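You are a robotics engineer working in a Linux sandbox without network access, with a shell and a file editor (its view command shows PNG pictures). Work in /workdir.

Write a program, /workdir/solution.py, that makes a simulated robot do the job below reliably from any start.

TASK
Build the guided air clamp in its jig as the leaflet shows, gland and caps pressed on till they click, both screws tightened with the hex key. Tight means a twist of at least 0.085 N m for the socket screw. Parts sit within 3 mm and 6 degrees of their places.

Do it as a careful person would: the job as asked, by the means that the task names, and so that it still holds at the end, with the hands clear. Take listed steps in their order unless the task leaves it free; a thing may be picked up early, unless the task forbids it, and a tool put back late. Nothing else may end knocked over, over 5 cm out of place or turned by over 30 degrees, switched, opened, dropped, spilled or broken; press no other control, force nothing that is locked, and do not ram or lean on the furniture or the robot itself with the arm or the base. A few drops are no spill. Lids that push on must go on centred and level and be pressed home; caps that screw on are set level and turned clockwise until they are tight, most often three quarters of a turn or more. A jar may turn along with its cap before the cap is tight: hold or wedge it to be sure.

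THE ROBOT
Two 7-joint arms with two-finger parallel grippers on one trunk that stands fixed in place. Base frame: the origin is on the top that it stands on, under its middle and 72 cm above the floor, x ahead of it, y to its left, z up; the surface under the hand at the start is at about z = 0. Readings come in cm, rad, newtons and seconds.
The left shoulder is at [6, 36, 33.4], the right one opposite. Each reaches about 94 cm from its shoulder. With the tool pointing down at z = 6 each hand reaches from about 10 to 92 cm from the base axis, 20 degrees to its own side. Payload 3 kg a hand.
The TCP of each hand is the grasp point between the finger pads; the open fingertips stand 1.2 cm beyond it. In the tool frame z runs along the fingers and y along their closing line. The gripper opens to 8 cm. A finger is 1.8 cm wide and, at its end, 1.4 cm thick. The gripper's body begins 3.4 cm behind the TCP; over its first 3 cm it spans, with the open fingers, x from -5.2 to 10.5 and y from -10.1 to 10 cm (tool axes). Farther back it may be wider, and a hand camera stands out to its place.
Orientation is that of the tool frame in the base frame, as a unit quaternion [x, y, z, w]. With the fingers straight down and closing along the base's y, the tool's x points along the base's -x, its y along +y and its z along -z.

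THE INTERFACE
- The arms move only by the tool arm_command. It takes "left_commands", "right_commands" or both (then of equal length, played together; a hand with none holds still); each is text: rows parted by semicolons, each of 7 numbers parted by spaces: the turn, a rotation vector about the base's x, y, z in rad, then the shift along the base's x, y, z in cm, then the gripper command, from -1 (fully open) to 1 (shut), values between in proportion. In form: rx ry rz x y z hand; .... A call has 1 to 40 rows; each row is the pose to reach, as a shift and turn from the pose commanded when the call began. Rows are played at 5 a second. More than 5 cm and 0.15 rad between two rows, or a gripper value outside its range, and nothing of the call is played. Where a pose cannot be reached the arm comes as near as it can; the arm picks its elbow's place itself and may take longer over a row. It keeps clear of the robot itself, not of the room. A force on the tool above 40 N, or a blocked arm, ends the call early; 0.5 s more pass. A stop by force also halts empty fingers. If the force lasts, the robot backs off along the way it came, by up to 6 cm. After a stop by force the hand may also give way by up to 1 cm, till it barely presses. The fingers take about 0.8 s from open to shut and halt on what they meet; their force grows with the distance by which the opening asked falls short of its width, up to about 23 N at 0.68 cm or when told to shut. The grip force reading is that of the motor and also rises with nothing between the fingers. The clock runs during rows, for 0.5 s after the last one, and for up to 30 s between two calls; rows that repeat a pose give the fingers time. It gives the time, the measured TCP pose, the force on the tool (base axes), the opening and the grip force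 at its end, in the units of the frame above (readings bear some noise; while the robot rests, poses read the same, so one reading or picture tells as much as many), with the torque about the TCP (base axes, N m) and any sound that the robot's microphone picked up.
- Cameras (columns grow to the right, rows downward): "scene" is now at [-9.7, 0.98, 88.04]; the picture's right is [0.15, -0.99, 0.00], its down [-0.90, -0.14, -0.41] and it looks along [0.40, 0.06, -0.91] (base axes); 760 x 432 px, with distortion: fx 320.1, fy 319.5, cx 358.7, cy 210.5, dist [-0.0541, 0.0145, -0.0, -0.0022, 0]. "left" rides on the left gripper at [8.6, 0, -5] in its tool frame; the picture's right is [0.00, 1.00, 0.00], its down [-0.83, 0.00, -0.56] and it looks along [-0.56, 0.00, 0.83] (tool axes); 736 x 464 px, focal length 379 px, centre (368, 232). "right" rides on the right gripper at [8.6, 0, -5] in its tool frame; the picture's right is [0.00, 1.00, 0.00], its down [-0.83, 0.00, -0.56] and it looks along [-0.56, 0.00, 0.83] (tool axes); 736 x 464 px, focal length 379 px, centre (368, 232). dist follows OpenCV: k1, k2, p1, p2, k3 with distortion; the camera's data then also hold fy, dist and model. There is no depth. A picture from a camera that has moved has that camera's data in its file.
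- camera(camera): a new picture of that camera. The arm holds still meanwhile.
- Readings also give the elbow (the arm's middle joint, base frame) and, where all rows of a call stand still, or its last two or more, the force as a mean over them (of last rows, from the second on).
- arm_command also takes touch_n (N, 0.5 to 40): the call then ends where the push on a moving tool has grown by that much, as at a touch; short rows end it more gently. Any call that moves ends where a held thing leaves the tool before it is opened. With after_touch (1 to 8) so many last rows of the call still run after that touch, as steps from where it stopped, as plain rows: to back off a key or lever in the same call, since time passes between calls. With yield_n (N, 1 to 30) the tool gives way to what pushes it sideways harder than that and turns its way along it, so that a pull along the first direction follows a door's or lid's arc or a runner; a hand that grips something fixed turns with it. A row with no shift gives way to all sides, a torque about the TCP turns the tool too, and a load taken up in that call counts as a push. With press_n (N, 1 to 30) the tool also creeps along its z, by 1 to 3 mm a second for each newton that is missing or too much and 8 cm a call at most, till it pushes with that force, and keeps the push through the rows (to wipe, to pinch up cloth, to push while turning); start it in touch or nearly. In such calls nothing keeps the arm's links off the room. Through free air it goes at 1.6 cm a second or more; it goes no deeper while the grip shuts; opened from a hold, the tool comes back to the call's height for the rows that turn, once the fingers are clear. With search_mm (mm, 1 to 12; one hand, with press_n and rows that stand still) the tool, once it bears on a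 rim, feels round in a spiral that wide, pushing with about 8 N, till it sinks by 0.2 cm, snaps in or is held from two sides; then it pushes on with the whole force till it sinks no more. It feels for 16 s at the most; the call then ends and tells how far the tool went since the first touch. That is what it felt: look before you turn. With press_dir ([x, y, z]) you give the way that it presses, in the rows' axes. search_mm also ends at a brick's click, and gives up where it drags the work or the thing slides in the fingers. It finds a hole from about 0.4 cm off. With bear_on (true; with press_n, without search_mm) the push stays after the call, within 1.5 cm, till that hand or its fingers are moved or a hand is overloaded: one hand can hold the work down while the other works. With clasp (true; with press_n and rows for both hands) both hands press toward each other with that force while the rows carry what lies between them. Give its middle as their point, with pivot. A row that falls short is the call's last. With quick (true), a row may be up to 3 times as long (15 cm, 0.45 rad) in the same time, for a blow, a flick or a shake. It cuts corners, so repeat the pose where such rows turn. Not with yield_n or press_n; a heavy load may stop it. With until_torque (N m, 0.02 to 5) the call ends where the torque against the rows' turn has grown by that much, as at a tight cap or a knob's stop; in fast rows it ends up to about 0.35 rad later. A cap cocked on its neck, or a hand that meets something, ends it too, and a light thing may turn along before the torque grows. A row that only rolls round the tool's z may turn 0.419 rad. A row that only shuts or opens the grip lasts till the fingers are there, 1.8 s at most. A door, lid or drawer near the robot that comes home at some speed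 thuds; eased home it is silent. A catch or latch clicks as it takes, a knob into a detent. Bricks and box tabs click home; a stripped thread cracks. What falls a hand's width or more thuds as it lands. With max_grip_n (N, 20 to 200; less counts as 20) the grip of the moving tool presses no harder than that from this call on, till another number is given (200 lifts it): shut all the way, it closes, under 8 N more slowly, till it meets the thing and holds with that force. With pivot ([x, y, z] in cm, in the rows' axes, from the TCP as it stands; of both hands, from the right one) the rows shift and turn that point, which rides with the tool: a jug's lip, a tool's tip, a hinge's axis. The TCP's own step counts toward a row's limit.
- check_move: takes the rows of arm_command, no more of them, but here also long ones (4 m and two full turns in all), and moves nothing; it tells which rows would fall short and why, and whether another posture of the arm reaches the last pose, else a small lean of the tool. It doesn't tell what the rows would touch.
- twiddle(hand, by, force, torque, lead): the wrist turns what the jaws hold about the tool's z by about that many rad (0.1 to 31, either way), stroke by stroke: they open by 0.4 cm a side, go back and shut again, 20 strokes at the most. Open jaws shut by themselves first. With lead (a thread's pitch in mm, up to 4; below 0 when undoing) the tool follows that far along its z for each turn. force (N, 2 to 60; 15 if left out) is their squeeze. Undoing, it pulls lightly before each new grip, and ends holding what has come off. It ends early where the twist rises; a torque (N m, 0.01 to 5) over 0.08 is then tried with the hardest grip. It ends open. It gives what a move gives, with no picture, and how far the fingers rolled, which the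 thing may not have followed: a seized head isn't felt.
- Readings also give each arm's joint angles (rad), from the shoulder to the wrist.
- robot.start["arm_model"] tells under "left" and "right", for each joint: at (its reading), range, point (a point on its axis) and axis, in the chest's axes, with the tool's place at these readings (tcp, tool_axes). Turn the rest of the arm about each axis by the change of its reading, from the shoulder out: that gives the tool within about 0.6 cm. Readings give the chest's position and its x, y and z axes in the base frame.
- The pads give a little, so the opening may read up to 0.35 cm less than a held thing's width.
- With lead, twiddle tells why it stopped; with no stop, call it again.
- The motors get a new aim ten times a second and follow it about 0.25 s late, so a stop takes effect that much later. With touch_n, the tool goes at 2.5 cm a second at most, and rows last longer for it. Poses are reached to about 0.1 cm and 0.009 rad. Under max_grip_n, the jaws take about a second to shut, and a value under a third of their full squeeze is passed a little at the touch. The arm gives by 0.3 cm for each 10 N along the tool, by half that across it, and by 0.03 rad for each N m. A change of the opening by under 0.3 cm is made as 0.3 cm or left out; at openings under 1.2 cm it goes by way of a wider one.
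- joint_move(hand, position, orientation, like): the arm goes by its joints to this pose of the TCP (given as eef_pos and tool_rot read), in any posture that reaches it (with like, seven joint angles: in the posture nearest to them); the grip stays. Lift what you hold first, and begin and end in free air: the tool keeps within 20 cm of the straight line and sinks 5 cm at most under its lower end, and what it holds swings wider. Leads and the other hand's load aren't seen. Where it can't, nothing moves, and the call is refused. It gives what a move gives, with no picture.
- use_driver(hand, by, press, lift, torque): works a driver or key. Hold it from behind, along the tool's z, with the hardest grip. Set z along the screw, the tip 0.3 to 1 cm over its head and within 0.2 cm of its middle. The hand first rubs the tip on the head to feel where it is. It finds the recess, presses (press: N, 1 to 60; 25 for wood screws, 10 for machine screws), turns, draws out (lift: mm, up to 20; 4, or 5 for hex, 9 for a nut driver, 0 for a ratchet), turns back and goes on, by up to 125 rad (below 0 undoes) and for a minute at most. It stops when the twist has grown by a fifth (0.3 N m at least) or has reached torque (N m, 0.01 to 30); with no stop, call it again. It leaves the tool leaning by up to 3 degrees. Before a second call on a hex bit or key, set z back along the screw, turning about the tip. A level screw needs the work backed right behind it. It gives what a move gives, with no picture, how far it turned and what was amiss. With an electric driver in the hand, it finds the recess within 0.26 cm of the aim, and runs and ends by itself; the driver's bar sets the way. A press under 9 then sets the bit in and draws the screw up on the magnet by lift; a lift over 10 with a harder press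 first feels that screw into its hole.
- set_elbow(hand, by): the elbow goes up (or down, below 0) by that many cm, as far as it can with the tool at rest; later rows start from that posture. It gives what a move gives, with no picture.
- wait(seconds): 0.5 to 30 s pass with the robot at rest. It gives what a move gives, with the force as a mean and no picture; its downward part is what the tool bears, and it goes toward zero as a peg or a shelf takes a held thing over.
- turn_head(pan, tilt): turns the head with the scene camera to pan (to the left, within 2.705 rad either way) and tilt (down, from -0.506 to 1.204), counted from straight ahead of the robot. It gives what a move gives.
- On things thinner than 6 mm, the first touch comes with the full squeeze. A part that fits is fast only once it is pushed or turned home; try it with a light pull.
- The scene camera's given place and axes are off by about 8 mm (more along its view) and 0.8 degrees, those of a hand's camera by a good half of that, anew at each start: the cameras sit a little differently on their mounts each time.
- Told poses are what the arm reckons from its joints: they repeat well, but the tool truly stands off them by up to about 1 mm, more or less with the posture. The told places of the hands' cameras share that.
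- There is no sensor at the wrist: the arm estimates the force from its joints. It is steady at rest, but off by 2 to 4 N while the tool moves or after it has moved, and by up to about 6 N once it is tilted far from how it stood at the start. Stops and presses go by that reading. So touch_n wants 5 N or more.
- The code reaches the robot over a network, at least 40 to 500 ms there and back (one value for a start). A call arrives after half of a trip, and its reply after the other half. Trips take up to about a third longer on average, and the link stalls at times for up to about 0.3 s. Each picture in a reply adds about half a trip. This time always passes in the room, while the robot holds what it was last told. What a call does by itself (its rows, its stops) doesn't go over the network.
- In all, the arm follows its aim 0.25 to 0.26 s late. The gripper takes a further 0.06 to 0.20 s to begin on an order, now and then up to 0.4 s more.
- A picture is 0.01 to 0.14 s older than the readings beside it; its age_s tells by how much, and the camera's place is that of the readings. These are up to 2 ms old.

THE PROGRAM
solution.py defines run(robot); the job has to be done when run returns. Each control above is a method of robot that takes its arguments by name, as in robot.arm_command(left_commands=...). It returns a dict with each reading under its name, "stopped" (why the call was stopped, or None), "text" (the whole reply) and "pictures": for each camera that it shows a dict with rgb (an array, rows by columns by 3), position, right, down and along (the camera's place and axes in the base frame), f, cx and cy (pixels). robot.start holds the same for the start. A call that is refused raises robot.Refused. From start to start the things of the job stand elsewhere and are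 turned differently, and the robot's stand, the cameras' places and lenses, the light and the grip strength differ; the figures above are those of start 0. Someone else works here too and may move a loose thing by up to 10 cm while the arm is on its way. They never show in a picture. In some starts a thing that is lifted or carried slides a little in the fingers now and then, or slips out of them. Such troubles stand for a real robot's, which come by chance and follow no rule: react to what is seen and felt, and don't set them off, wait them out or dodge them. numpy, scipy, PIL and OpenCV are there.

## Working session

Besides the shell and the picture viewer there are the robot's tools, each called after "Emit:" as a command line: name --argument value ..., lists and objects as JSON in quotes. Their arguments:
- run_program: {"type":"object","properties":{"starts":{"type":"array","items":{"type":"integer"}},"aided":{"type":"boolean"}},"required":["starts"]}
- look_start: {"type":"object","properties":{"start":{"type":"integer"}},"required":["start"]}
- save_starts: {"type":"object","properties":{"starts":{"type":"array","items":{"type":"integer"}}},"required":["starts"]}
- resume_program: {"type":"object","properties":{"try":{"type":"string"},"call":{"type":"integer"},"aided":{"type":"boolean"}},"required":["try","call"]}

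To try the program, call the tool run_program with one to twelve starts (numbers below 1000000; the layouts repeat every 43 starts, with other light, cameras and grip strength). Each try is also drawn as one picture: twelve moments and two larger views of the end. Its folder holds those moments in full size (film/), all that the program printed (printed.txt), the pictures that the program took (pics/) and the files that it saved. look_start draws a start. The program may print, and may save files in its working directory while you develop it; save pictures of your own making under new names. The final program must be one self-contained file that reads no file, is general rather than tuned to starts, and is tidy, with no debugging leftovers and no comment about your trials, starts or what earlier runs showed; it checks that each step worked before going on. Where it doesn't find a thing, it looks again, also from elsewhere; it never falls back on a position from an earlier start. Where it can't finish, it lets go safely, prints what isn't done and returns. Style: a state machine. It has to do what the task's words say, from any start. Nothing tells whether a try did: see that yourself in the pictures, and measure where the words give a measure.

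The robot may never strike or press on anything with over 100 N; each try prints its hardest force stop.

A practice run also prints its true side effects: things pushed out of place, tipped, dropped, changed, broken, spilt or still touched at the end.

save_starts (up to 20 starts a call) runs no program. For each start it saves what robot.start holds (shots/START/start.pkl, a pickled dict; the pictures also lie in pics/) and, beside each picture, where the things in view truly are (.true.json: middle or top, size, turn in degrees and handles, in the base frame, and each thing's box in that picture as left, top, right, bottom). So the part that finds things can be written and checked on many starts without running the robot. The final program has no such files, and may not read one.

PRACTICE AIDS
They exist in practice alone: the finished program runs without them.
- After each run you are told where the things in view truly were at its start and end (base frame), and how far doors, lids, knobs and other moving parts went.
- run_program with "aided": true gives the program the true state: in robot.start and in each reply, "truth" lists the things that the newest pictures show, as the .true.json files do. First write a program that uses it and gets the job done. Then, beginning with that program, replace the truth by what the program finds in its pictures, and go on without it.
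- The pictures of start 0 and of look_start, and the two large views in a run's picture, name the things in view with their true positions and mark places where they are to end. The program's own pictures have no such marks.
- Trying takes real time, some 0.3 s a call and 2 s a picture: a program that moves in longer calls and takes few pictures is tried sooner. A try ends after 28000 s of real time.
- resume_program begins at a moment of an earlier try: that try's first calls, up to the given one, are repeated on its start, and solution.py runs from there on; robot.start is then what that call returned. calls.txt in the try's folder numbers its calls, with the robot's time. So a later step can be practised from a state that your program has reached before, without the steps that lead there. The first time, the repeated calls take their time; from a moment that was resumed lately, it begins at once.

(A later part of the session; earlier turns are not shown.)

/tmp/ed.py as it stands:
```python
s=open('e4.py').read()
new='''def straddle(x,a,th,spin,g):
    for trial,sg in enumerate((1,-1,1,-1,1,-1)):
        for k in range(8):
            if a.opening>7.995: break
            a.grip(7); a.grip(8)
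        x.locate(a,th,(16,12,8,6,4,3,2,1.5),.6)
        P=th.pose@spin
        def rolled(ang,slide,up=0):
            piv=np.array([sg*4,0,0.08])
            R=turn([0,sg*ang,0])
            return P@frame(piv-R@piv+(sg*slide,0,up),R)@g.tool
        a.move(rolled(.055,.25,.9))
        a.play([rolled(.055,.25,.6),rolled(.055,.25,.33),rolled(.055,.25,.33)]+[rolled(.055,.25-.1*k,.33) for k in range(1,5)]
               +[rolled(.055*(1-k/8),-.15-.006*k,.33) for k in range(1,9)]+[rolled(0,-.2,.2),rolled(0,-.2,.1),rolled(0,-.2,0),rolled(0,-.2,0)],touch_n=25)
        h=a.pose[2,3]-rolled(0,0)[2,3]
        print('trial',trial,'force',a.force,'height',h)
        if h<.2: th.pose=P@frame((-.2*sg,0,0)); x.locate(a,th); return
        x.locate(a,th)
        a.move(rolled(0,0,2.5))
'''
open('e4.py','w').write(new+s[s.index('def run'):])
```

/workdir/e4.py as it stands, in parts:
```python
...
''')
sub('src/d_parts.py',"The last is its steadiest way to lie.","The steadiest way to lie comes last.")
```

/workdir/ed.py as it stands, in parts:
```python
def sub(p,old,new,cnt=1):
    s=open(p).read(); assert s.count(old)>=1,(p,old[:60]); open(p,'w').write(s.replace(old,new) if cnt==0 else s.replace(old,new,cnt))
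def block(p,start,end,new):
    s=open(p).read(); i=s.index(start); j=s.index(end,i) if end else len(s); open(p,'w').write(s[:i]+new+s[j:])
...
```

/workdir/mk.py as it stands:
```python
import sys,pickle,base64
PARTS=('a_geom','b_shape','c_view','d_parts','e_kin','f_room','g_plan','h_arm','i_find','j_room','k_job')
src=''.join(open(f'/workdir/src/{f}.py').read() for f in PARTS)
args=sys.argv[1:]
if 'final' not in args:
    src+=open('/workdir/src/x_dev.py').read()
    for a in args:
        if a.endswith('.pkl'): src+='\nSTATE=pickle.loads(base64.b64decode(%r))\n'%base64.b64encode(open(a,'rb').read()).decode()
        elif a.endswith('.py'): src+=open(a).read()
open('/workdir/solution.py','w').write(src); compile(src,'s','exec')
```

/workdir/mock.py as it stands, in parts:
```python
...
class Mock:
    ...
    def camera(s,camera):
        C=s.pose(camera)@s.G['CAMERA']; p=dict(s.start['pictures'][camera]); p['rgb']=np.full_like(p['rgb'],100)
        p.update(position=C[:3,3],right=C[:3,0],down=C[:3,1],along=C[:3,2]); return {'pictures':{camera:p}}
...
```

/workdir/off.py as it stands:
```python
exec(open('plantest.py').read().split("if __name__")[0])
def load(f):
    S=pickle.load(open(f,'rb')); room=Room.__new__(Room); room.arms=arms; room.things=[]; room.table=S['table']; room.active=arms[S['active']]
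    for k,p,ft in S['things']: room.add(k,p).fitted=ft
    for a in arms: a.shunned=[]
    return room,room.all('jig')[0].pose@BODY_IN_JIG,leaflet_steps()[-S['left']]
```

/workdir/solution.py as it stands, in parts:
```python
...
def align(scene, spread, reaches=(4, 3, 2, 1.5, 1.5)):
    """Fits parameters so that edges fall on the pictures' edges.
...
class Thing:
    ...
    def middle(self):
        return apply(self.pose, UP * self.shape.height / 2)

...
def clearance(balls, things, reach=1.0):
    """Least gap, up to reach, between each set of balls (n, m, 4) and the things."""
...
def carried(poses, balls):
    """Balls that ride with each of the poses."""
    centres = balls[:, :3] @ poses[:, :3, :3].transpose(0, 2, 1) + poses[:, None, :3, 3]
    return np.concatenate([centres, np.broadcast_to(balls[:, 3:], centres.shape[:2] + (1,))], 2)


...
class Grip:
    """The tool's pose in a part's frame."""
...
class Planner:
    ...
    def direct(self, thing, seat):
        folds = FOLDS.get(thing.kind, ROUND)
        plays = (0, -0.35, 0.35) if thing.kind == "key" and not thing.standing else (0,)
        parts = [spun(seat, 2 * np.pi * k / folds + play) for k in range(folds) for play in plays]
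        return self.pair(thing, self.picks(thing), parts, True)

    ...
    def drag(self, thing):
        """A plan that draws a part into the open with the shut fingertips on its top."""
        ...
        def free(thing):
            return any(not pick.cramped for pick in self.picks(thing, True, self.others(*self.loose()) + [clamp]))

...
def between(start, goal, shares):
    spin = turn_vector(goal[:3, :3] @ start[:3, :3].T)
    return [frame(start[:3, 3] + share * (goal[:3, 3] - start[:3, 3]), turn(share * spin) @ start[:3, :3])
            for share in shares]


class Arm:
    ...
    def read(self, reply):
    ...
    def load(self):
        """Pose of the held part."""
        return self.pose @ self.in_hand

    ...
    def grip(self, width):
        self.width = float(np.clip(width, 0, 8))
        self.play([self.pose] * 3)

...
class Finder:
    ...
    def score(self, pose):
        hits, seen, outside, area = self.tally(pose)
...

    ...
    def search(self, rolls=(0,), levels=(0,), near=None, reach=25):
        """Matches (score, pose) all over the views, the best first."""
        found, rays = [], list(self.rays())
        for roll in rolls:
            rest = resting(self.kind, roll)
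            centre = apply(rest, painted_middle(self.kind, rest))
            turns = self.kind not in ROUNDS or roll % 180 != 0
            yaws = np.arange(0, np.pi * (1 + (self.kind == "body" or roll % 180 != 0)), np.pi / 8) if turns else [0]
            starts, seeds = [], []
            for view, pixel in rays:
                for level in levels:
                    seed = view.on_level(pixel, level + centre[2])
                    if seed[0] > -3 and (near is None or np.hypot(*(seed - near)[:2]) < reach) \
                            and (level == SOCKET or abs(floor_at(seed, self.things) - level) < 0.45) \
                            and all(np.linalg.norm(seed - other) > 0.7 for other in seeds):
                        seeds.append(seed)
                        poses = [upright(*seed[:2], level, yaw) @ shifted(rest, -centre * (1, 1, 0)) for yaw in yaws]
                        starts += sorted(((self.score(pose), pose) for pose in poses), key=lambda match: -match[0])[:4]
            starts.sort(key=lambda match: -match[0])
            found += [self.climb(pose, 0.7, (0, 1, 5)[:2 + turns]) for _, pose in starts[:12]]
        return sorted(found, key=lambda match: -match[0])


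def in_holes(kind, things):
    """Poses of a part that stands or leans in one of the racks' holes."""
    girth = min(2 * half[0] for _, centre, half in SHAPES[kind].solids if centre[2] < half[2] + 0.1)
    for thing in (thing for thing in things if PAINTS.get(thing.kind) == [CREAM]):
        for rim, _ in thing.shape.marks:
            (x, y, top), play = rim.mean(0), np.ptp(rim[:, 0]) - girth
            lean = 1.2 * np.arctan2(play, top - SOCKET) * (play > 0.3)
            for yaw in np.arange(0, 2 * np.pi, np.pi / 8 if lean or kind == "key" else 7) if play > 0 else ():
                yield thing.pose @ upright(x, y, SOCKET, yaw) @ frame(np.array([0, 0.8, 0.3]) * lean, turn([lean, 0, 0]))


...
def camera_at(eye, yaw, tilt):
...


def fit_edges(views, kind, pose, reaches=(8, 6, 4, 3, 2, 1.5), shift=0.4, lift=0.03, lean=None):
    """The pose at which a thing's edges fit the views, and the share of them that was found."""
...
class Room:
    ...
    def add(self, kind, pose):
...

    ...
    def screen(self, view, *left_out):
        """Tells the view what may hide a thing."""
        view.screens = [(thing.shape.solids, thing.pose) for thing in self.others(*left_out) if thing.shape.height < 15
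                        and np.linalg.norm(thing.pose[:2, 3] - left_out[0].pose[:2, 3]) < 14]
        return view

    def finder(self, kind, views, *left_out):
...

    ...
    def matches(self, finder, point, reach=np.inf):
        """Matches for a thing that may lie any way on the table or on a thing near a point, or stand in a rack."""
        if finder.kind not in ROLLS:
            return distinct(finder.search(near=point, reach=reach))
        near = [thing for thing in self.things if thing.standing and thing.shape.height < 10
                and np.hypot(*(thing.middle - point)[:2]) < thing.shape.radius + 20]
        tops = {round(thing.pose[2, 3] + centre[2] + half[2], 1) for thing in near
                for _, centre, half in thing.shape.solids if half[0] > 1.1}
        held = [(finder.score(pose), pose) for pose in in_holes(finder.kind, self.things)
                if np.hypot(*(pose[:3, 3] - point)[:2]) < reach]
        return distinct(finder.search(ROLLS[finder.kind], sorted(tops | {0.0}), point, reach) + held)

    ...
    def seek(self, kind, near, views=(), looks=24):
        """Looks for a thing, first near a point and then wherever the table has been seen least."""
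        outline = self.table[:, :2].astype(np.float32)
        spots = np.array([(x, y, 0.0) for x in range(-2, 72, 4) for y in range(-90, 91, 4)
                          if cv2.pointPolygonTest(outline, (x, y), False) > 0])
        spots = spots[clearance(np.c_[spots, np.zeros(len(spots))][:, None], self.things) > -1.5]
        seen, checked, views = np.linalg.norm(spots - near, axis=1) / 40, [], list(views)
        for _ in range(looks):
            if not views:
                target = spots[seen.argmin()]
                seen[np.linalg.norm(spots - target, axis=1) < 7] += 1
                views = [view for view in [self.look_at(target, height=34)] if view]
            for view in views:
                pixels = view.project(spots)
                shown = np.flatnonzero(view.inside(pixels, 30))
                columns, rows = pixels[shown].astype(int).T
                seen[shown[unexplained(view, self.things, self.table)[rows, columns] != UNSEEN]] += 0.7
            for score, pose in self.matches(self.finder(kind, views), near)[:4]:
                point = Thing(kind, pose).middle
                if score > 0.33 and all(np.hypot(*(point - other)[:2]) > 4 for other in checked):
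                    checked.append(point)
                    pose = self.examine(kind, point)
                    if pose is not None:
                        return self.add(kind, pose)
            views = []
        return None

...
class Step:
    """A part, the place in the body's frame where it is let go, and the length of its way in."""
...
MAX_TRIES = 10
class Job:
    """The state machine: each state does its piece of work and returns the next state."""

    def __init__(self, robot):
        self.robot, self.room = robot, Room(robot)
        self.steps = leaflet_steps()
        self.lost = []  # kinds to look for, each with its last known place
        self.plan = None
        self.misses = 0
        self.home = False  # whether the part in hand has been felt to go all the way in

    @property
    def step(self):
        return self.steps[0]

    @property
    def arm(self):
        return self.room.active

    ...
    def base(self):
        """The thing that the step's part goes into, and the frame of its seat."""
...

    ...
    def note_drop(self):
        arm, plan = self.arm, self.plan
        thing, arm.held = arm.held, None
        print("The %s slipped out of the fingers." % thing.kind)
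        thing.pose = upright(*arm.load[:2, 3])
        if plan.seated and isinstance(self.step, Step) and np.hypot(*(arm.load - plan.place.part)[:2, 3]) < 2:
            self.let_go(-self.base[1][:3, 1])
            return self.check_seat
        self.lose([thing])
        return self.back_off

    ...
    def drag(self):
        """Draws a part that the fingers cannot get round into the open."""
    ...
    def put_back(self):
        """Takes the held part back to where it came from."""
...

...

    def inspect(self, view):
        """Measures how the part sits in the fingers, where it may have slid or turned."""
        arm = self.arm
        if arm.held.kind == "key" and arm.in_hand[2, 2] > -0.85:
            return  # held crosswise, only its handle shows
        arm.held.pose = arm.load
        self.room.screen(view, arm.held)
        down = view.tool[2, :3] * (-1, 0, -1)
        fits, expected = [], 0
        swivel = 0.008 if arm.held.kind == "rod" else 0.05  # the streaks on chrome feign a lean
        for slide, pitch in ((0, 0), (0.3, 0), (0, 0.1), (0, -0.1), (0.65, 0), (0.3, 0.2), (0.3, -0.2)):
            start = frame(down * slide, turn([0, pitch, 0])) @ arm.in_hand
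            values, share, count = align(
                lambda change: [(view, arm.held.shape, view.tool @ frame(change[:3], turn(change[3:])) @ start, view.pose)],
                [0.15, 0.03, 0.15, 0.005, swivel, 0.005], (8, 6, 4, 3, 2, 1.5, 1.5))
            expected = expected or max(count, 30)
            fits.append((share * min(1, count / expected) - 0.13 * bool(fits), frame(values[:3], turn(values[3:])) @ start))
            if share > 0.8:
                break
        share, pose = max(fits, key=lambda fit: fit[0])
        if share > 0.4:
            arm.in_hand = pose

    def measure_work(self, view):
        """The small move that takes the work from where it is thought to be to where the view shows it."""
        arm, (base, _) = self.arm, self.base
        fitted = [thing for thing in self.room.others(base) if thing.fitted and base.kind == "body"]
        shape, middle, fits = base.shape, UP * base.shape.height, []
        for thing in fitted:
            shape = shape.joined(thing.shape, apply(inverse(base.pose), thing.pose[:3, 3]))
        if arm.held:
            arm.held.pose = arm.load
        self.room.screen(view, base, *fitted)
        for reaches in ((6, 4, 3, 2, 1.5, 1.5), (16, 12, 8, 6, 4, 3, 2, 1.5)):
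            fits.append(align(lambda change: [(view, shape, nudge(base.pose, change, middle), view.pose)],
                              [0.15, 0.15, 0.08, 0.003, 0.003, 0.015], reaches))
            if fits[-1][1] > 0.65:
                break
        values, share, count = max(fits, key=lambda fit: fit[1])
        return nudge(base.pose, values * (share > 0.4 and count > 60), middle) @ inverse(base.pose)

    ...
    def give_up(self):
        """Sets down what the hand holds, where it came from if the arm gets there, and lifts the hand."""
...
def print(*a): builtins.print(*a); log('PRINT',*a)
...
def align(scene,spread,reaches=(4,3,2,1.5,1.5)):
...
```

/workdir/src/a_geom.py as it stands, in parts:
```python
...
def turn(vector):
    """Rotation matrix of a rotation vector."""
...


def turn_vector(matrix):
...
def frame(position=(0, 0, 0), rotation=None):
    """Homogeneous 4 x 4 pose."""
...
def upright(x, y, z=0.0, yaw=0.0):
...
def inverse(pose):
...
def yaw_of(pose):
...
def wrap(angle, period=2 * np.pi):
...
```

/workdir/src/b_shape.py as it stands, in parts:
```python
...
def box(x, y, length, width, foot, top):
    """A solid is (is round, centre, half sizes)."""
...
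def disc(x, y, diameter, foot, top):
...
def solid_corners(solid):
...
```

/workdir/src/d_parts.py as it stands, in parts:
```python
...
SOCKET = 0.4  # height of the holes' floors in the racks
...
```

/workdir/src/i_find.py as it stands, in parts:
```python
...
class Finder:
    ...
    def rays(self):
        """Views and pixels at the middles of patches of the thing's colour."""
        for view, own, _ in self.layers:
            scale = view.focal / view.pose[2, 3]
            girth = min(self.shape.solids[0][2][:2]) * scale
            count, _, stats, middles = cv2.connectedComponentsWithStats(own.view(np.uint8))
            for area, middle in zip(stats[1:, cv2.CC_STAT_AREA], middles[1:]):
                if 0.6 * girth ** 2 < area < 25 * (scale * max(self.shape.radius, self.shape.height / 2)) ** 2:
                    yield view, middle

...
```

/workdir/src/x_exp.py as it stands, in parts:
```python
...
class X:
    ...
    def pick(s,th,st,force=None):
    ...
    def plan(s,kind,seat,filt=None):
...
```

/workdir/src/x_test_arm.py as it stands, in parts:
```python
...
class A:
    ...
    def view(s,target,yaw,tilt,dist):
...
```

View /workdir/v/a.png

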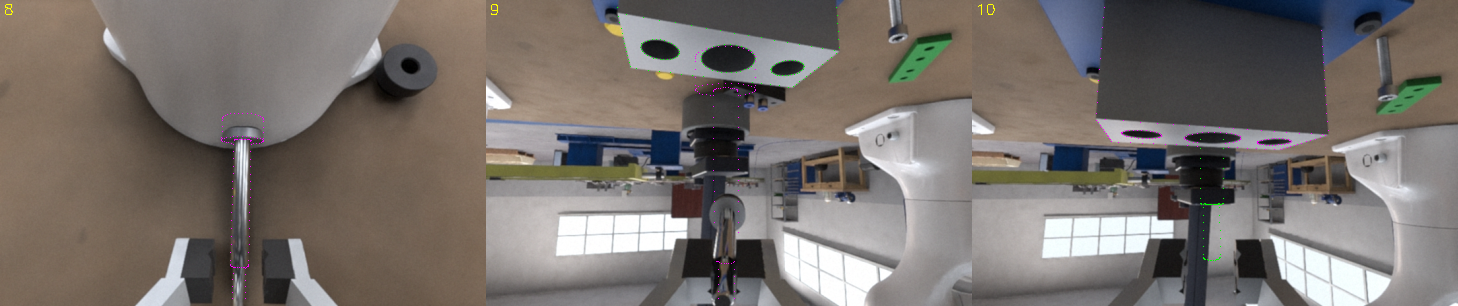

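```bash
cd /workdir && python mk.py final && wc solution.py && awk 'length>120{print FILENAME": "FNR": "length}' solution.py | wc -l; awk 'length>120{print FNR": "$0}' solution.py | cut -c1-170; cat src/a_geom.py src/b_shape.py src/e_kin.py
```

```text
  2064  12744 103396 solution.py
28
152:         self.sharp, self.marks, self.plain, self.rounding = list(solids[bool(rounding):]), list(marks), list(plain), rounding
334:                  + [box(0, 4.14, 13.95, 2.07, 0, 1.97), box(0, -4.44, 13.95, 1.47, 0, 1.97), box(0, 0, 13.95, 10.35, 0, 0.8)]),
363:                   [solid_corners(solid) for solid in (disc(0, 0, 11, 0, 6), box(0, 0, 13.4, 7, 4, 12), box(-5, 0, 13, 8, 0, 90))]),
677:         for i, posture, margin, space, near, hid in zip(good, above, margins, clearance(links, things, 3.0), own, blind):
790:         grips = [Grip(0, inverse(thing.pose) @ frame(top, tool_axes(yaw, tilt)) @ frame((x, 0, -1.2)), abs(x) + abs(tilt), 0, True)
800:             free = [pick for pick in picks if clearance(carried(track @ pick.grip.tool, pick.grip.fingers), others).min() > 0]
816:         best = min(filter(None, (self.direct(thing, seat) for thing in wanted)), key=lambda plan: plan.cost, default=None)
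818:         for choosy, thing in itertools.product((True, False)[:1 + (not best)], wanted if not best or best.cramped else ()):
831:             if thing.kind not in ("body", "rod", "key") and np.hypot(*(thing.middle - clamp.middle)[:2]) < 14 and not free(thing):
846:             near = min(np.hypot(*(other.middle - pose[:3, 3])[:2]) for pose in [seat] + [thing.pose for thing in wanted])
850:         return plan or next(filter(None, (self.drag(thing) for thing in wanted if thing.pose[2, 2] < 0.97 or thing.middle[2] < 3)), None)
912:         rows = [np.r_[turn_vector(pose[:3, :3] @ self.pose[:3, :3].T), pose[:3, 3] - self.pose[:3, 3], 1 - self.width / 4]
917:         return "would fall short" not in self.robot.check_move(**self.rows(between(self.pose, goal, (0.3, 0.6, 0.8, 1))))["text"]
927:         count = int(np.clip(np.ceil(1.5 * max(np.linalg.norm(goal[:3, 3] - self.pose[:3, 3]) / step, spin / 0.12)), 1, 39))
1031:     _, parts, stats, _ = cv2.connectedComponentsWithStats(cv2.morphologyEx(brown, cv2.MORPH_OPEN, np.ones((7, 7), np.uint8)))
1113:         """The best match near a pose; freedoms 0 to 2 are shifts along, across and up, 3 to 5 turns about those ways."""
1170:                 yield thing.pose @ upright(x, y, SOCKET, yaw) @ frame(np.array([0, 0.8, 0.3]) * lean, turn([lean, 0, 0]))
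1222:         values, share, _ = align(scene, [0.5] * 3 + [0.01] * 3 + [0.4, 0.4, 0.05, 0.015], (16, 12, 8, 6, 4, 3, 2, 2, 1.5, 1.5))
1236:         self.things = [Thing("mast", np.eye(4))] + [Thing("arm base", upright(*arm.chain.base[:2])) for arm in self.arms]
1359:         for yaw, tilt, x, y in ((0, 35, 0, 7), (0, 5, 0, -6), (60, 35, -3, -7), (-70, 30, 3, 6), (-150, 35, 0, -5), (-150, 5, 0, 6)):
1365:                 poses.append(camera_at(aim + camera[:3, 2] * (camera[2, 3] - aim[2]) / camera[2, 2], heading, np.radians(tilt)))
1461:         pose, share = max((fit_edges(views, thing.kind, start, (5, 4, 3, 2), 0.25) for start in starts), key=lambda fit: fit[1])
1499:     return ([Step("body", (0, 0, 0), 1.2), Step("piston", (0, 1.3, 0.8), 5.2), Step("ring", (0, 1.3, 5.8), 5.4, falls=3.7),
1560:                 state = None if state == self.give_up else self.back_off if self.step.tries < MAX_TRIES else self.give_up
1579:         jig = room.add("jig", upright(*matches[0][1][:2, 3], 0, wrap(yaw_of(matches[0][1]) + np.pi / 2, np.pi) - np.pi / 2))
1817:         """Opens and goes up, slantwise to lay a part over; fingers that cannot open wider than the part slide off it."""
1844:                 lambda change: [(view, arm.held.shape, view.tool @ frame(change[:3], turn(change[3:])) @ start, view.pose)],
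1847:             fits.append((share * min(1, count / expected) - 0.13 * bool(fits), frame(values[:3], turn(values[3:])) @ start))
import itertools

import cv2
import numpy as np
from scipy.spatial.transform import Rotation

UP = np.array([0.0, 0.0, 1.0])
SIDES = ("left", "right")


# ---------------------------------------------------------------- geometry

def turn(vector):
    """Rotation matrix of a rotation vector."""
    return Rotation.from_rotvec(vector).as_matrix()


def turn_vector(matrix):
    return Rotation.from_matrix(matrix).as_rotvec()


def frame(position=(0, 0, 0), rotation=None):
    """Homogeneous 4 x 4 pose."""
    pose = np.eye(4)
    pose[:3, 3] = position
    if rotation is not None:
        pose[:3, :3] = rotation
    return pose


def upright(x, y, z=0.0, yaw=0.0):
    return frame((x, y, z), turn(UP * yaw))


def inverse(pose):
    return frame(-pose[:3, :3].T @ pose[:3, 3], pose[:3, :3].T)


def apply(pose, points):
    return np.asarray(points, float) @ pose[:3, :3].T + pose[:3, 3]


def shifted(pose, shift):
    return frame(pose[:3, 3] + shift, pose[:3, :3])


def raised(pose, height):
    return shifted(pose, UP * height)


def yaw_of(pose):
    return np.arctan2(pose[1, 0], pose[0, 0])


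def wrap(angle, period=2 * np.pi):
    return (angle + period / 2) % period - period / 2


def unit(vectors):
    return vectors / np.maximum(np.linalg.norm(vectors, axis=-1, keepdims=True), 1e-9)


def tool_axes(yaw, tilt):
    """Tool pointing down with a level closing line; a positive tilt lifts the camera's side."""
    return turn(UP * yaw) @ turn([0, tilt, 0]) @ np.diag([-1.0, 1.0, -1.0])


# ------------------------------------------------------------------ shapes

def box(x, y, length, width, foot, top):
    """A solid is (is round, centre, half sizes)."""
    return False, np.array([x, y, (foot + top) / 2]), np.array([length, width, top - foot]) / 2


def disc(x, y, diameter, foot, top):
    return (True,) + box(x, y, diameter, diameter, foot, top)[1:]


def circle(x, y, diameter, z):
    """An edge is (points, tangents)."""
    angles = np.linspace(0, 2 * np.pi, 32, endpoint=False)
    spokes = np.c_[np.cos(angles), np.sin(angles), 0 * angles]
    return spokes * diameter / 2 + (x, y, z), np.cross(UP, spokes)


def line(start, end):
    start, end = np.array(start, float), np.array(end, float)
    count = int(np.clip(round(np.linalg.norm(end - start) * 3.1), 3, 16))
    points = start + (np.arange(count)[:, None] + 0.5) / count * (end - start)
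    return points, np.tile(unit(end - start), (count, 1))


def rectangle(x, y, length, width, z):
    corners = [(x + i * length / 2, y + j * width / 2, z) for i, j in ((1, 1), (-1, 1), (-1, -1), (1, -1))]
    return [line(corners[i - 1], corners[i]) for i in range(4)]


def solid_edges(solid):
    is_round, (x, y, z), (a, b, c) = solid
    if is_round:
        return [circle(x, y, 2 * a, z + c), circle(x, y, 2 * a, z - c)]
    posts = [line((x + i * a, y + j * b, z - c), (x + i * a, y + j * b, z + c)) for i in (-1, 1) for j in (-1, 1)]
    return rectangle(x, y, 2 * a, 2 * b, z + c) + rectangle(x, y, 2 * a, 2 * b, z - c) + posts


def solid_corners(solid):
    is_round, centre, half = solid
    if is_round:
        return np.vstack([points[::2] for points, _ in solid_edges(solid)])
    return centre + half * np.array([(i, j, k) for i in (-1, 1) for j in (-1, 1) for k in (-1, 1)])


def hidden(points, eye, solids):
    """Which points one of the solids hides from the eye."""
    rays = eye - points
    rays = np.where(np.abs(rays) < 1e-6, 1e-6, rays)
    result = np.zeros(len(points), bool)
    for is_round, centre, half in solids:
        start, half = points - centre, half - 0.02
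        first, second = (-half - start) / rays, (half - start) / rays
        enter, leave = np.minimum(first, second).max(1), np.maximum(first, second).min(1)
        if is_round:
            square = (rays[:, :2] ** 2).sum(1)
            middle = -(start[:, :2] * rays[:, :2]).sum(1) / square
            spread = middle ** 2 - ((start[:, :2] ** 2).sum(1) - half[0] ** 2) / square
            root = np.sign(spread) * np.sqrt(np.abs(spread))
            enter, leave = np.maximum(enter, middle - root), np.minimum(leave, middle + root)
        result |= np.maximum(enter, 0) < np.minimum(leave, 1)
    return result


def rounded_flanks(solid, radius, eye):
    """The outline, seen from the eye, of a box with rounded edges that just holds the solid."""
    _, centre, half = solid
    core, edges = half - radius / 2 ** 0.5, []
    for along in np.eye(3):
        for signs in itertools.product((-1, 1), repeat=2):
            corner = np.insert(signs, along.argmax(), 0)
            normal = unit(np.cross(along, eye - centre - corner * core))
            normal *= np.sign(normal @ corner) * (normal * corner * (normal @ corner) >= 0).all()
            edges.append(line(*(centre + corner * core + radius * normal + end * along * core for end in (-1, 1))))
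    return edges


class Shape:
    """Boxes and upright cylinders, with the edges that a picture shows of them.

    Plain solids show no edges. Hulls, where given, are what shows of a thing whose solids hold a safety margin.
    With a rounding, the first solid's edges are rounded to that radius."""

    def __init__(self, solids, marks=(), plain=(), hulls=None, rounding=0.0):
        self.sharp, self.marks, self.plain, self.rounding = list(solids[bool(rounding):]), list(marks), list(plain), rounding
        self.solids = list(solids) + self.plain
        self.edges = [edge for solid in self.sharp for edge in solid_edges(solid)] + self.marks
        self.corners = [solid_corners(solid) for solid in self.solids]
        self.hulls = hulls or self.corners
        self.height = max(centre[2] + half[2] for _, centre, half in self.solids)
        self.radius = max(np.hypot(*corners[:, :2].T).max() for corners in self.corners)

    def joined(self, other, shift):
        """One shape of this one and another that stands square to it."""
        sharp, plain = ([(is_round, centre + shift, half) for is_round, centre, half in solids]
                        for solids in (other.sharp, other.plain))
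        marks = [(points + shift, tangents) for points, tangents in other.marks]
        return Shape(self.sharp + sharp, self.marks + marks, self.plain + plain)

    def outline(self, eye):
        """Points and tangents of all edges, with the round flanks as seen from the eye."""
        edges = self.edges + (rounded_flanks(self.solids[0], self.rounding, eye) if self.rounding else [])
        for _, centre, half in (solid for solid in self.sharp if solid[0]):
            away = eye[:2] - centre[:2]
            spread = np.arccos(min(1, half[0] / max(np.linalg.norm(away), 1e-6)))
            for angle in np.arctan2(away[1], away[0]) + np.array([-spread, spread]):
                middle = centre + half[0] * np.array([np.cos(angle), np.sin(angle), 0])
                edges.append(line(middle - UP * half[2], middle + UP * half[2]))
        return np.vstack([edge[0] for edge in edges]), np.vstack([edge[1] for edge in edges])


def finger_solids(opening):
    solids = []
    for sign in (-1, 1):
        inner = sign * opening / 2
        solids += [box(0, inner + sign * 0.68, 1.85, 1.4, -0.7, 1.2),
                   box(0, inner + sign * 1.25, 2.1, 1.4, -1.6, -0.6),
                   box(0, inner + sign * 1.7, 2.2, 1.5, -3.4, -1.6)]
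    return solids


# -------------------------------------------------------------- kinematics

class Chain:
    """Forward and inverse kinematics of one arm, for many postures at once."""

    def __init__(self, model, chest):
        self.zero = np.array(model["at"], float)
        self.low, self.high = np.array(model["range"], float).T
        self.low[3] = 0.5  # short of the stretched elbow
        self.high[3] += 0.06  # the arm gains that much on the folded elbow by swinging it out
        self.points = apply(chest, model["point"])
        self.axes = unit(np.array(model["axis"], float) @ chest[:3, :3].T)
        self.tool = chest @ frame(model["tcp"], np.array(model["tool_axes"], float).T)
        self.base = self.points[0]
        self.mirror = np.sign(self.axes[0, 2])

    def forward(self, joints):
        """Tool poses (n, 4, 4), points on the joints (n, 7, 3) and their axes (n, 7, 3)."""
        joints = np.atleast_2d(joints)
        pose = np.tile(np.eye(4), (len(joints), 1, 1))
        points, axes = [], []
        for point, axis, angle in zip(self.points, self.axes, (joints - self.zero).T):
            points.append(pose[:, :3, :3] @ point + pose[:, :3, 3])
            axes.append(pose[:, :3, :3] @ axis)
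            step = np.tile(np.eye(4), (len(joints), 1, 1))
            step[:, :3, :3] = turn(angle[:, None] * axis)
            step[:, :3, 3] = point - step[:, :3, :3] @ point
            pose = pose @ step
        return pose @ self.tool, np.stack(points, 1), np.stack(axes, 1)

    def seed(self, poses):
        """Elbow-up postures that point toward the poses."""
        wrist = poses[:, :3, 3] - 20.7 * poses[:, :3, 2] - self.base
        bearing = np.arctan2(wrist[:, 1], wrist[:, 0])
        joints = np.tile([0.0, 0.2, 0.0, 2.3, 0.0, 0.9, 0.0], (len(poses), 1))
        joints[:, 0] = self.mirror * bearing
        yaw = np.arctan2(-poses[:, 0, 1], poses[:, 1, 1])
        middle = (self.low[6] + self.high[6]) / 2
        joints[:, 6] = middle + wrap(self.mirror * (bearing - yaw) - middle)
        return np.clip(joints, self.low + 0.1, self.high - 0.1)

    def solve(self, poses, start=None, rounds=45):
        """Postures for the poses and their margin to the joints' ends (negative: not reached)."""
        poses = np.asarray(poses)
        joints = self.seed(poses) if start is None else np.array(np.broadcast_to(start, (len(poses), 7)))
        for left in range(rounds, -1, -1):
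            tool, points, axes = self.forward(joints)
            error = np.c_[(poses[:, :3, 3] - tool[:, :3, 3]) / 30,
                          turn_vector(poses[:, :3, :3] @ tool[:, :3, :3].transpose(0, 2, 1))]
            if left == 0:
                break
            jacobian = np.concatenate([np.cross(axes, tool[:, None, :3, 3] - points) / 30, axes], 2)
            forward = jacobian.transpose(0, 2, 1)
            back = jacobian @ np.linalg.inv(forward @ jacobian + 2e-3 * np.eye(6))
            wish = np.maximum(self.low + 0.35 - joints, 0) - np.maximum(joints - self.high + 0.35, 0)
            wish[:, 2] -= 0.25 * joints[:, 2]
            wish *= 0.6 * (left > 5)
            step = wish + (back @ (error - (forward @ wish[..., None])[..., 0])[..., None])[..., 0]
            step /= np.maximum(1, np.abs(step).max(1, keepdims=True) / 0.35)
            joints = np.clip(joints + step, self.low, self.high)
        margin = np.minimum(joints - self.low, self.high - joints).min(1)
        return joints, np.where(np.linalg.norm(error, axis=1) < 0.004, margin, -1.0)
```

```bash
cd /workdir && cat ed.py mk.py && head -12 solution.py && cp -r src src_bak1 && cat > e2.py <<'E'
exec(open('ed.py').read())
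B,P='src/b_shape.py','src/d_parts.py'
sub(B,"""        self.sharp, self.marks, self.plain, self.rounding = list(solids[bool(rounding):]), list(marks), list(plain), rounding
""","""        self.sharp, self.rounding = list(solids[1:] if rounding else solids), rounding
        self.marks, self.plain = list(marks), list(plain)
""")
sub(P,"""                 + [box(0, 4.14, 13.95, 2.07, 0, 1.97), box(0, -4.44, 13.95, 1.47, 0, 1.97), box(0, 0, 13.95, 10.35, 0, 0.8)]),
""","""                 + [box(0, 4.14, 13.95, 2.07, 0, 1.97), box(0, -4.44, 13.95, 1.47, 0, 1.97),
                    box(0, 0, 13.95, 10.35, 0, 0.8)]),
""")
sub(P,"""                  [solid_corners(solid) for solid in (disc(0, 0, 11, 0, 6), box(0, 0, 13.4, 7, 4, 12), box(-5, 0, 13, 8, 0, 90))]),
""","""                  [solid_corners(solid)
                   for solid in (disc(0, 0, 11, 0, 6), box(0, 0, 13.4, 7, 4, 12), box(-5, 0, 13, 8, 0, 90))]),
""")
sub(G,"""        for i, posture, margin, space, near, hid in zip(good, above, margins, clearance(links, things, 3.0), own, blind):
""","""        spaces = clearance(links, things, 3.0)
        for i, posture, margin, space, near, hid in zip(good, above, margins, spaces, own, blind):
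""")
sub(G,"""        grips = [Grip(0, inverse(thing.pose) @ frame(top, tool_axes(yaw, tilt)) @ frame((x, 0, -1.2)), abs(x) + abs(tilt), 0, True)
""","""        grips = [Grip(0, inverse(thing.pose) @ frame(top, tool_axes(yaw, tilt)) @ frame((x, 0, -1.2)),
                      abs(x) + abs(tilt), 0, True)
""")
sub(G,"""            free = [pick for pick in picks if clearance(carried(track @ pick.grip.tool, pick.grip.fingers), others).min() > 0]
""","""            free = [pick for pick in picks
                    if clearance(carried(track @ pick.grip.tool, pick.grip.fingers), others).min() > 0]
""")
sub(G,"""        best = min(filter(None, (self.direct(thing, seat) for thing in wanted)), key=lambda plan: plan.cost, default=None)
        limit = best.cost - 1 if best else np.inf
        for choosy, thing in itertools.product((True, False)[:1 + (not best)], wanted if not best or best.cramped else ()):
""","""        plans = [self.direct(thing, seat) for thing in wanted]
        best = min(filter(None, plans), key=lambda plan: plan.cost, default=None)
        if best and not best.cramped:
            return best
        limit = best.cost - 1 if best else np.inf
        for choosy, thing in itertools.product((True,) if best else (True, False), wanted):
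""")
sub(G,"""            if thing.kind not in ("body", "rod", "key") and np.hypot(*(thing.middle - clamp.middle)[:2]) < 14 and not free(thing):
""","""            if thing.kind not in ("body", "rod", "key") and apart(thing.middle, clamp.middle) < 14 and not free(thing):
""")
sub(G,"""            near = min(np.hypot(*(other.middle - pose[:3, 3])[:2]) for pose in [seat] + [thing.pose for thing in wanted])
""","""            near = min(apart(other.middle, pose[:3, 3]) for pose in [seat] + [thing.pose for thing in wanted])
""")
sub(G,"""        return plan or next(filter(None, (self.drag(thing) for thing in wanted if thing.pose[2, 2] < 0.97 or thing.middle[2] < 3)), None)
""","""        steady = [thing for thing in wanted if not thing.standing or thing.middle[2] < 3]
        return plan or next(filter(None, map(self.drag, steady)), None)
""")
sub('src/a_geom.py',"""def tool_axes(yaw, tilt):""","""def apart(point, other):
    \"\"\"Distance between two points as seen from above.\"\"\"
    return np.hypot(point[0] - other[0], point[1] - other[1])


def tool_axes(yaw, tilt):""")
sub(A,"""        rows = [np.r_[turn_vector(pose[:3, :3] @ self.pose[:3, :3].T), pose[:3, 3] - self.pose[:3, 3], 1 - self.width / 4]
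                for pose in poses]
""","""        grip = 1 - self.width / 4
        rows = [np.r_[turn_vector(pose[:3, :3] @ self.pose[:3, :3].T), pose[:3, 3] - self.pose[:3, 3], grip]
                for pose in poses]
""")
sub(A,"""        return "would fall short" not in self.robot.check_move(**self.rows(between(self.pose, goal, (0.3, 0.6, 0.8, 1))))["text"]
""","""        reply = self.robot.check_move(**self.rows(between(self.pose, goal, (0.3, 0.6, 0.8, 1))))
        return "would fall short" not in reply["text"]
""")
sub(A,"""        count = int(np.clip(np.ceil(1.5 * max(np.linalg.norm(goal[:3, 3] - self.pose[:3, 3]) / step, spin / 0.12)), 1, 39))
""","""        length = np.linalg.norm(goal[:3, 3] - self.pose[:3, 3])
        count = int(np.clip(np.ceil(1.5 * max(length / step, spin / 0.12)), 1, 39))
""")
sub(F,"""    _, parts, stats, _ = cv2.connectedComponentsWithStats(cv2.morphologyEx(brown, cv2.MORPH_OPEN, np.ones((7, 7), np.uint8)))
""","""    brown = cv2.morphologyEx(brown, cv2.MORPH_OPEN, np.ones((7, 7), np.uint8))
    _, parts, stats, _ = cv2.connectedComponentsWithStats(brown)
""")
sub(F,'''"""The best match near a pose; freedoms 0 to 2 are shifts along, across and up, 3 to 5 turns about those ways."""''','''"""The best match near a pose; freedoms 0 to 2 shift it along, across and up, 3 to 5 turn it so."""''')
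sub(F,"""            for yaw in np.arange(0, 2 * np.pi, np.pi / 8 if lean or kind == "key" else 7) if play > 0 else ():
                yield thing.pose @ upright(x, y, SOCKET, yaw) @ frame(np.array([0, 0.8, 0.3]) * lean, turn([lean, 0, 0]))
""","""            leaning = frame(np.array([0, 0.8, 0.3]) * lean, turn([lean, 0, 0]))
            yaws = np.arange(16) * np.pi / 8 if lean or kind == "key" else [0]
            if play > 0:
                yield from (thing.pose @ upright(x, y, SOCKET, yaw) @ leaning for yaw in yaws)
""")
sub(F,"np.hypot(*(seed - near)[:2]) < reach","apart(seed, near) < reach")
sub(R,"""        values, share, _ = align(scene, [0.5] * 3 + [0.01] * 3 + [0.4, 0.4, 0.05, 0.015], (16, 12, 8, 6, 4, 3, 2, 2, 1.5, 1.5))
""","""        values, share, _ = align(scene, [0.5] * 3 + [0.01] * 3 + [0.4, 0.4, 0.05, 0.015],
                                 (16, 12, 8, 6, 4, 3, 2, 2, 1.5, 1.5))
""")
sub(R,"""        self.things = [Thing("mast", np.eye(4))] + [Thing("arm base", upright(*arm.chain.base[:2])) for arm in self.arms]
""","""        self.things = [Thing("mast", np.eye(4))]
        self.things += [Thing("arm base", upright(*arm.chain.base[:2])) for arm in self.arms]
""")
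sub(R,"""        for yaw, tilt, x, y in ((0, 35, 0, 7), (0, 5, 0, -6), (60, 35, -3, -7), (-70, 30, 3, 6), (-150, 35, 0, -5), (-150, 5, 0, 6)):
""","""        for yaw, tilt, x, y in ((0, 35, 0, 7), (0, 5, 0, -6), (60, 35, -3, -7), (-70, 30, 3, 6),
                                (-150, 35, 0, -5), (-150, 5, 0, 6)):
""")
sub(R,"""                poses.append(camera_at(aim + camera[:3, 2] * (camera[2, 3] - aim[2]) / camera[2, 2], heading, np.radians(tilt)))
""","""                eye = aim + camera[:3, 2] * (camera[2, 3] - aim[2]) / camera[2, 2]
                poses.append(camera_at(eye, heading, np.radians(tilt)))
""")
sub(R,"""        pose, share = max((fit_edges(views, thing.kind, start, (5, 4, 3, 2), 0.25) for start in starts), key=lambda fit: fit[1])
""","""        fits = [fit_edges(views, thing.kind, start, (5, 4, 3, 2), 0.25) for start in starts]
        pose, share = max(fits, key=lambda fit: fit[1])
""")
sub(R,"np.hypot(*(thing.middle - point)[:2]) < thing.shape.radius + 20","apart(thing.middle, point) < thing.shape.radius + 20")
sub(R,"""        held = [(finder.score(pose), pose) for pose in in_holes(finder.kind, self.things)
                if np.hypot(*(pose[:3, 3] - point)[:2]) < reach]
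""","""        held = [(finder.score(pose), pose) for pose in in_holes(finder.kind, self.things)
                if apart(pose[:3, 3], point) < reach]
""")
sub(R,"np.hypot(*(point - other)[:2]) > 4","apart(point, other) > 4")
sub(R,"np.linalg.norm(thing.pose[:2, 3] - left_out[0].pose[:2, 3]) < 14","apart(thing.pose[:3, 3], left_out[0].pose[:3, 3]) < 14")
sub(K,"np.hypot(*(arm.load - plan.place.part)[:2, 3]) < 2","apart(arm.load[:3, 3], plan.place.part[:3, 3]) < 2")
sub(K,"""    return ([Step("body", (0, 0, 0), 1.2), Step("piston", (0, 1.3, 0.8), 5.2), Step("ring", (0, 1.3, 5.8), 5.4, falls=3.7),
             Step("gland", (0, 1.3, 5.1), 6.2, clicks=True)]
""","""    return ([Step("body", (0, 0, 0), 1.2), Step("piston", (0, 1.3, 0.8), 5.2),
             Step("ring", (0, 1.3, 5.8), 5.4, falls=3.7), Step("gland", (0, 1.3, 5.1), 6.2, clicks=True)]
""")
sub(K,"""                state = None if state == self.give_up else self.back_off if self.step.tries < MAX_TRIES else self.give_up
""","""                if state == self.give_up:
                    return
                state = self.back_off if self.step.tries < MAX_TRIES else self.give_up
""")
sub(K,"""        jig = room.add("jig", upright(*matches[0][1][:2, 3], 0, wrap(yaw_of(matches[0][1]) + np.pi / 2, np.pi) - np.pi / 2))
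""","""        pose = matches[0][1]
        facing = wrap(yaw_of(pose) + np.pi / 2, np.pi) - np.pi / 2  # the jig's front is toward the robot
        jig = room.add("jig", upright(*pose[:2, 3], 0, facing))
""")
sub(K,'''"""Opens and goes up, slantwise to lay a part over; fingers that cannot open wider than the part slide off it."""''','''"""Opens and goes up, slantwise to lay a part over; fingers that open no wider than the part slide off it."""''')
sub(K,"""        down = view.tool[2, :3] * (-1, 0, -1)
""","""
        def changed(change):
            return frame(change[:3], turn(change[3:])) @ start

        down = view.tool[2, :3] * (-1, 0, -1)
""")
sub(K,"""            values, share, count = align(
                lambda change: [(view, arm.held.shape, view.tool @ frame(change[:3], turn(change[3:])) @ start, view.pose)],
                [0.15, 0.03, 0.15, 0.005, swivel, 0.005], (8, 6, 4, 3, 2, 1.5, 1.5))
""","""            values, share, count = align(lambda change: [(view, arm.held.shape, view.tool @ changed(change), view.pose)],
                                         [0.15, 0.03, 0.15, 0.005, swivel, 0.005], (8, 6, 4, 3, 2, 1.5, 1.5))
""")
sub(K,"frame(values[:3], turn(values[3:])) @ start))","changed(values)))")
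E
python e2.py && python mk.py final && awk 'length>120{print FNR": "$0}' solution.py | cut -c1-170
```

```text
def sub(p,old,new,cnt=1):
    s=open(p).read(); assert s.count(old)>=1,(p,old[:60]); open(p,'w').write(s.replace(old,new) if cnt==0 else s.replace(old,new,cnt))
def block(p,start,end,new):
    s=open(p).read(); i=s.index(start); j=s.index(end,i) if end else len(s); open(p,'w').write(s[:i]+new+s[j:])
K='src/k_job.py'; G='src/g_plan.py'; R='src/j_room.py'; F='src/i_find.py'; A='src/h_arm.py'; X='src/x_dev.py'
import sys,pickle,base64
PARTS=('a_geom','b_shape','c_view','d_parts','e_kin','f_room','g_plan','h_arm','i_find','j_room','k_job')
src=''.join(open(f'/workdir/src/{f}.py').read() for f in PARTS)
args=sys.argv[1:]
if 'final' not in args:
    src+=open('/workdir/src/x_dev.py').read()
    for a in args:
        if a.endswith('.pkl'): src+='\nSTATE=pickle.loads(base64.b64decode(%r))\n'%base64.b64encode(open(a,'rb').read()).decode()
        elif a.endswith('.py'): src+=open(a).read()
open('/workdir/solution.py','w').write(src); compile(src,'s','exec')
import itertools

import cv2
import numpy as np
from scipy.spatial.transform import Rotation

UP = np.array([0.0, 0.0, 1.0])
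SIDES = ("left", "right")


# ---------------------------------------------------------------- geometry

1877:             values, share, count = align(lambda change: [(view, arm.held.shape, view.tool @ changed(change), view.pose)],
```

```bash
cd /workdir && cat > e3.py <<'E'
exec(open('ed.py').read())
block(K,"    def inspect(self, view):","    def measure_work",'''    def inspect(self, view):
        """Measures how the part sits in the fingers, where it may have slid or turned."""
        def changed(change):
            return frame(change[:3], turn(change[3:])) @ start

        def scene(change):
            return [(view, arm.held.shape, view.tool @ changed(change), view.pose)]

        arm = self.arm
        if arm.held.kind == "key" and arm.in_hand[2, 2] > -0.85:
            return  # held crosswise, only its handle shows
        arm.held.pose = arm.load
        self.room.screen(view, arm.held)
        down = view.tool[2, :3] * (-1, 0, -1)
        fits, expected = [], 0
        swivel = 0.008 if arm.held.kind == "rod" else 0.05  # the streaks on chrome feign a lean
        for slide, pitch in ((0, 0), (0.3, 0), (0, 0.1), (0, -0.1), (0.65, 0), (0.3, 0.2), (0.3, -0.2)):
            start = frame(down * slide, turn([0, pitch, 0])) @ arm.in_hand
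            values, share, count = align(scene, [0.15, 0.03, 0.15, 0.005, swivel, 0.005], (8, 6, 4, 3, 2, 1.5, 1.5))
            expected = expected or max(count, 30)
            fits.append((share * min(1, count / expected) - 0.13 * bool(fits), changed(values)))
            if share > 0.8:
                break
        share, pose = max(fits, key=lambda fit: fit[0])
        if share > 0.4:
            arm.in_hand = pose

''')
s=open('src/a_geom.py').read()
open('src/a_geom.py','w').write('''"""Builds the guided air clamp in its jig.

The hand cameras survey the table: parts are found by colour and outline, then measured by fitting their edges.
For each step of the leaflet a planner picks the arm and the grip, and the state machine in Job fetches the part,
measures it in the fingers, feels it into its seat and looks whether it is there. Lengths are in cm, angles in rad.
"""
'''+s)
sub(K,'''    """The state machine: each state does its piece of work and returns the next state."""
''','''    """The state machine: each state does its piece of work and returns the next state.

    survey -> choose -> plan_move -> approach -> grasp -> lift -> carry, and from there
        insert -> (click ->) release -> check_seat -> choose    to fit a part,
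        aim_key -> stroke -> next_with_key                      to tighten a screw,
        set_down -> choose                                      to take a new grip or to make room.
    A slip leads to note_drop and any other trouble to back_off; both go on by search or put_back.
    The machine ends in finish or, when a step has been tried too often, in give_up."""
''')
E
python e3.py && python mk.py final && awk 'length>120{print FNR": "$0}' solution.py | cut -c1-170; cat > unused.py <<'E'
import ast,re,collections
s=open('solution.py').read(); t=ast.parse(s)
words=collections.Counter(re.findall(r'[A-Za-z_]\w*',s))
for n in ast.walk(t):
    if isinstance(n,(ast.FunctionDef,ast.ClassDef)) and words[n.name]<2: print('unused',n.name)
for n in t.body:
    if isinstance(n,ast.Assign):
        for x in ast.walk(n.targets[0]):
            if isinstance(x,ast.Name) and words[x.id]<2: print('unused const',x.id)
for f in ast.walk(t):
    if isinstance(f,ast.FunctionDef):
        st={x.id for x in ast.walk(f) if isinstance(x,ast.Name) and isinstance(x.ctx,ast.Store)}|{a.arg for a in f.args.args}
        ld={x.id for x in ast.walk(f) if isinstance(x,ast.Name) and isinstance(x.ctx,ast.Load)}
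        u=st-ld-{'_','self'}
        if u: print(f.name,u)
at={x.attr for x in ast.walk(t) if isinstance(x,ast.Attribute) and isinstance(x.ctx,ast.Store)}-{x.attr for x in ast.walk(t) if isinstance(x,ast.Attribute) and isinstance(x.ctx,ast.Load)}
print('attrs',at)
E
python unused.py; grep -n "#" solution.py | grep -v "# ---" | cut -c1-160
```

```text
rays {'count'}
attrs set()
328:# Sizes are in cm. A part's frame has its origin under its middle and x along its length.
381:SOCKET = 0.4  # height of the holes' floors in the racks
384:# How a part can come to rest: its roll about its own x, in degrees. The steadiest way to lie comes last.
397:        self.low[3] = 0.5  # short of the stretched elbow
398:        self.high[3] += 0.06  # the arm gains that much on the folded elbow by swinging it out
543:SIGHT = np.linspace((1.2, 0, 0, 0.3), (*CAMERA[:3, 3], 0.3), 8)  # the line from the grasp to the camera
811:            ways = [unit(thing.pose[:3, 2] * (1, 1, 0)) * sign for sign in (-1, 1)]  # any other way it would roll
896:        self.mount = np.eye(4)  # how the camera truly sits, from where it is told to be
996:# Logarithms of red over green and of blue over green, counted from the table's.
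1278:    # Getting about
1335:    # Looking round
1543:TIGHT_TIP = 5.25  # the key's tip is below this height on the body once a screw is down
1544:TIGHT_TWIST = 0.25  # N m; well over what is asked, as the reading is noisy
1564:        self.lost = []  # kinds to look for, each with its last known place
1567:        self.home = False  # whether the part in hand has been felt to go all the way in
1603:    # Taking stock
1621:        facing = wrap(yaw_of(pose) + np.pi / 2, np.pi) - np.pi / 2  # the jig's front is toward the robot
1672:    # Fetching a part
1806:    # Putting a part down
1872:    # Fitting a part
1884:            return  # held crosswise, only its handle shows
1889:        swivel = 0.008 if arm.held.kind == "rod" else 0.05  # the streaks on chrome feign a lean
1973:            # It lies in the bore's shade, where only its redness tells it from the metal round it.
2009:    # Tightening
2020:        # The camera hardly sees a lean of the key toward it, so after each miss the tip is sought elsewhere.
2090:    # Ending
```

```bash
cd /workdir && sed -i 's/            count, _, stats, middles = cv2.connectedComponentsWithStats(own.view(np.uint8))/            _, _, stats, middles = cv2.connectedComponentsWithStats(own.view(np.uint8))/' src/i_find.py && python mk.py final && python unused.py && python t3.py 061_start28/$(ls runs/061_start28 | grep '^s0' | head -1) 2>&1 | tail -20 | cut -c1-150; python mk.py
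```

```text
attrs set()
061_start28/s0052.pkl body 0 ['right c2.0 tilt 20>20 z1.00 seat']
```

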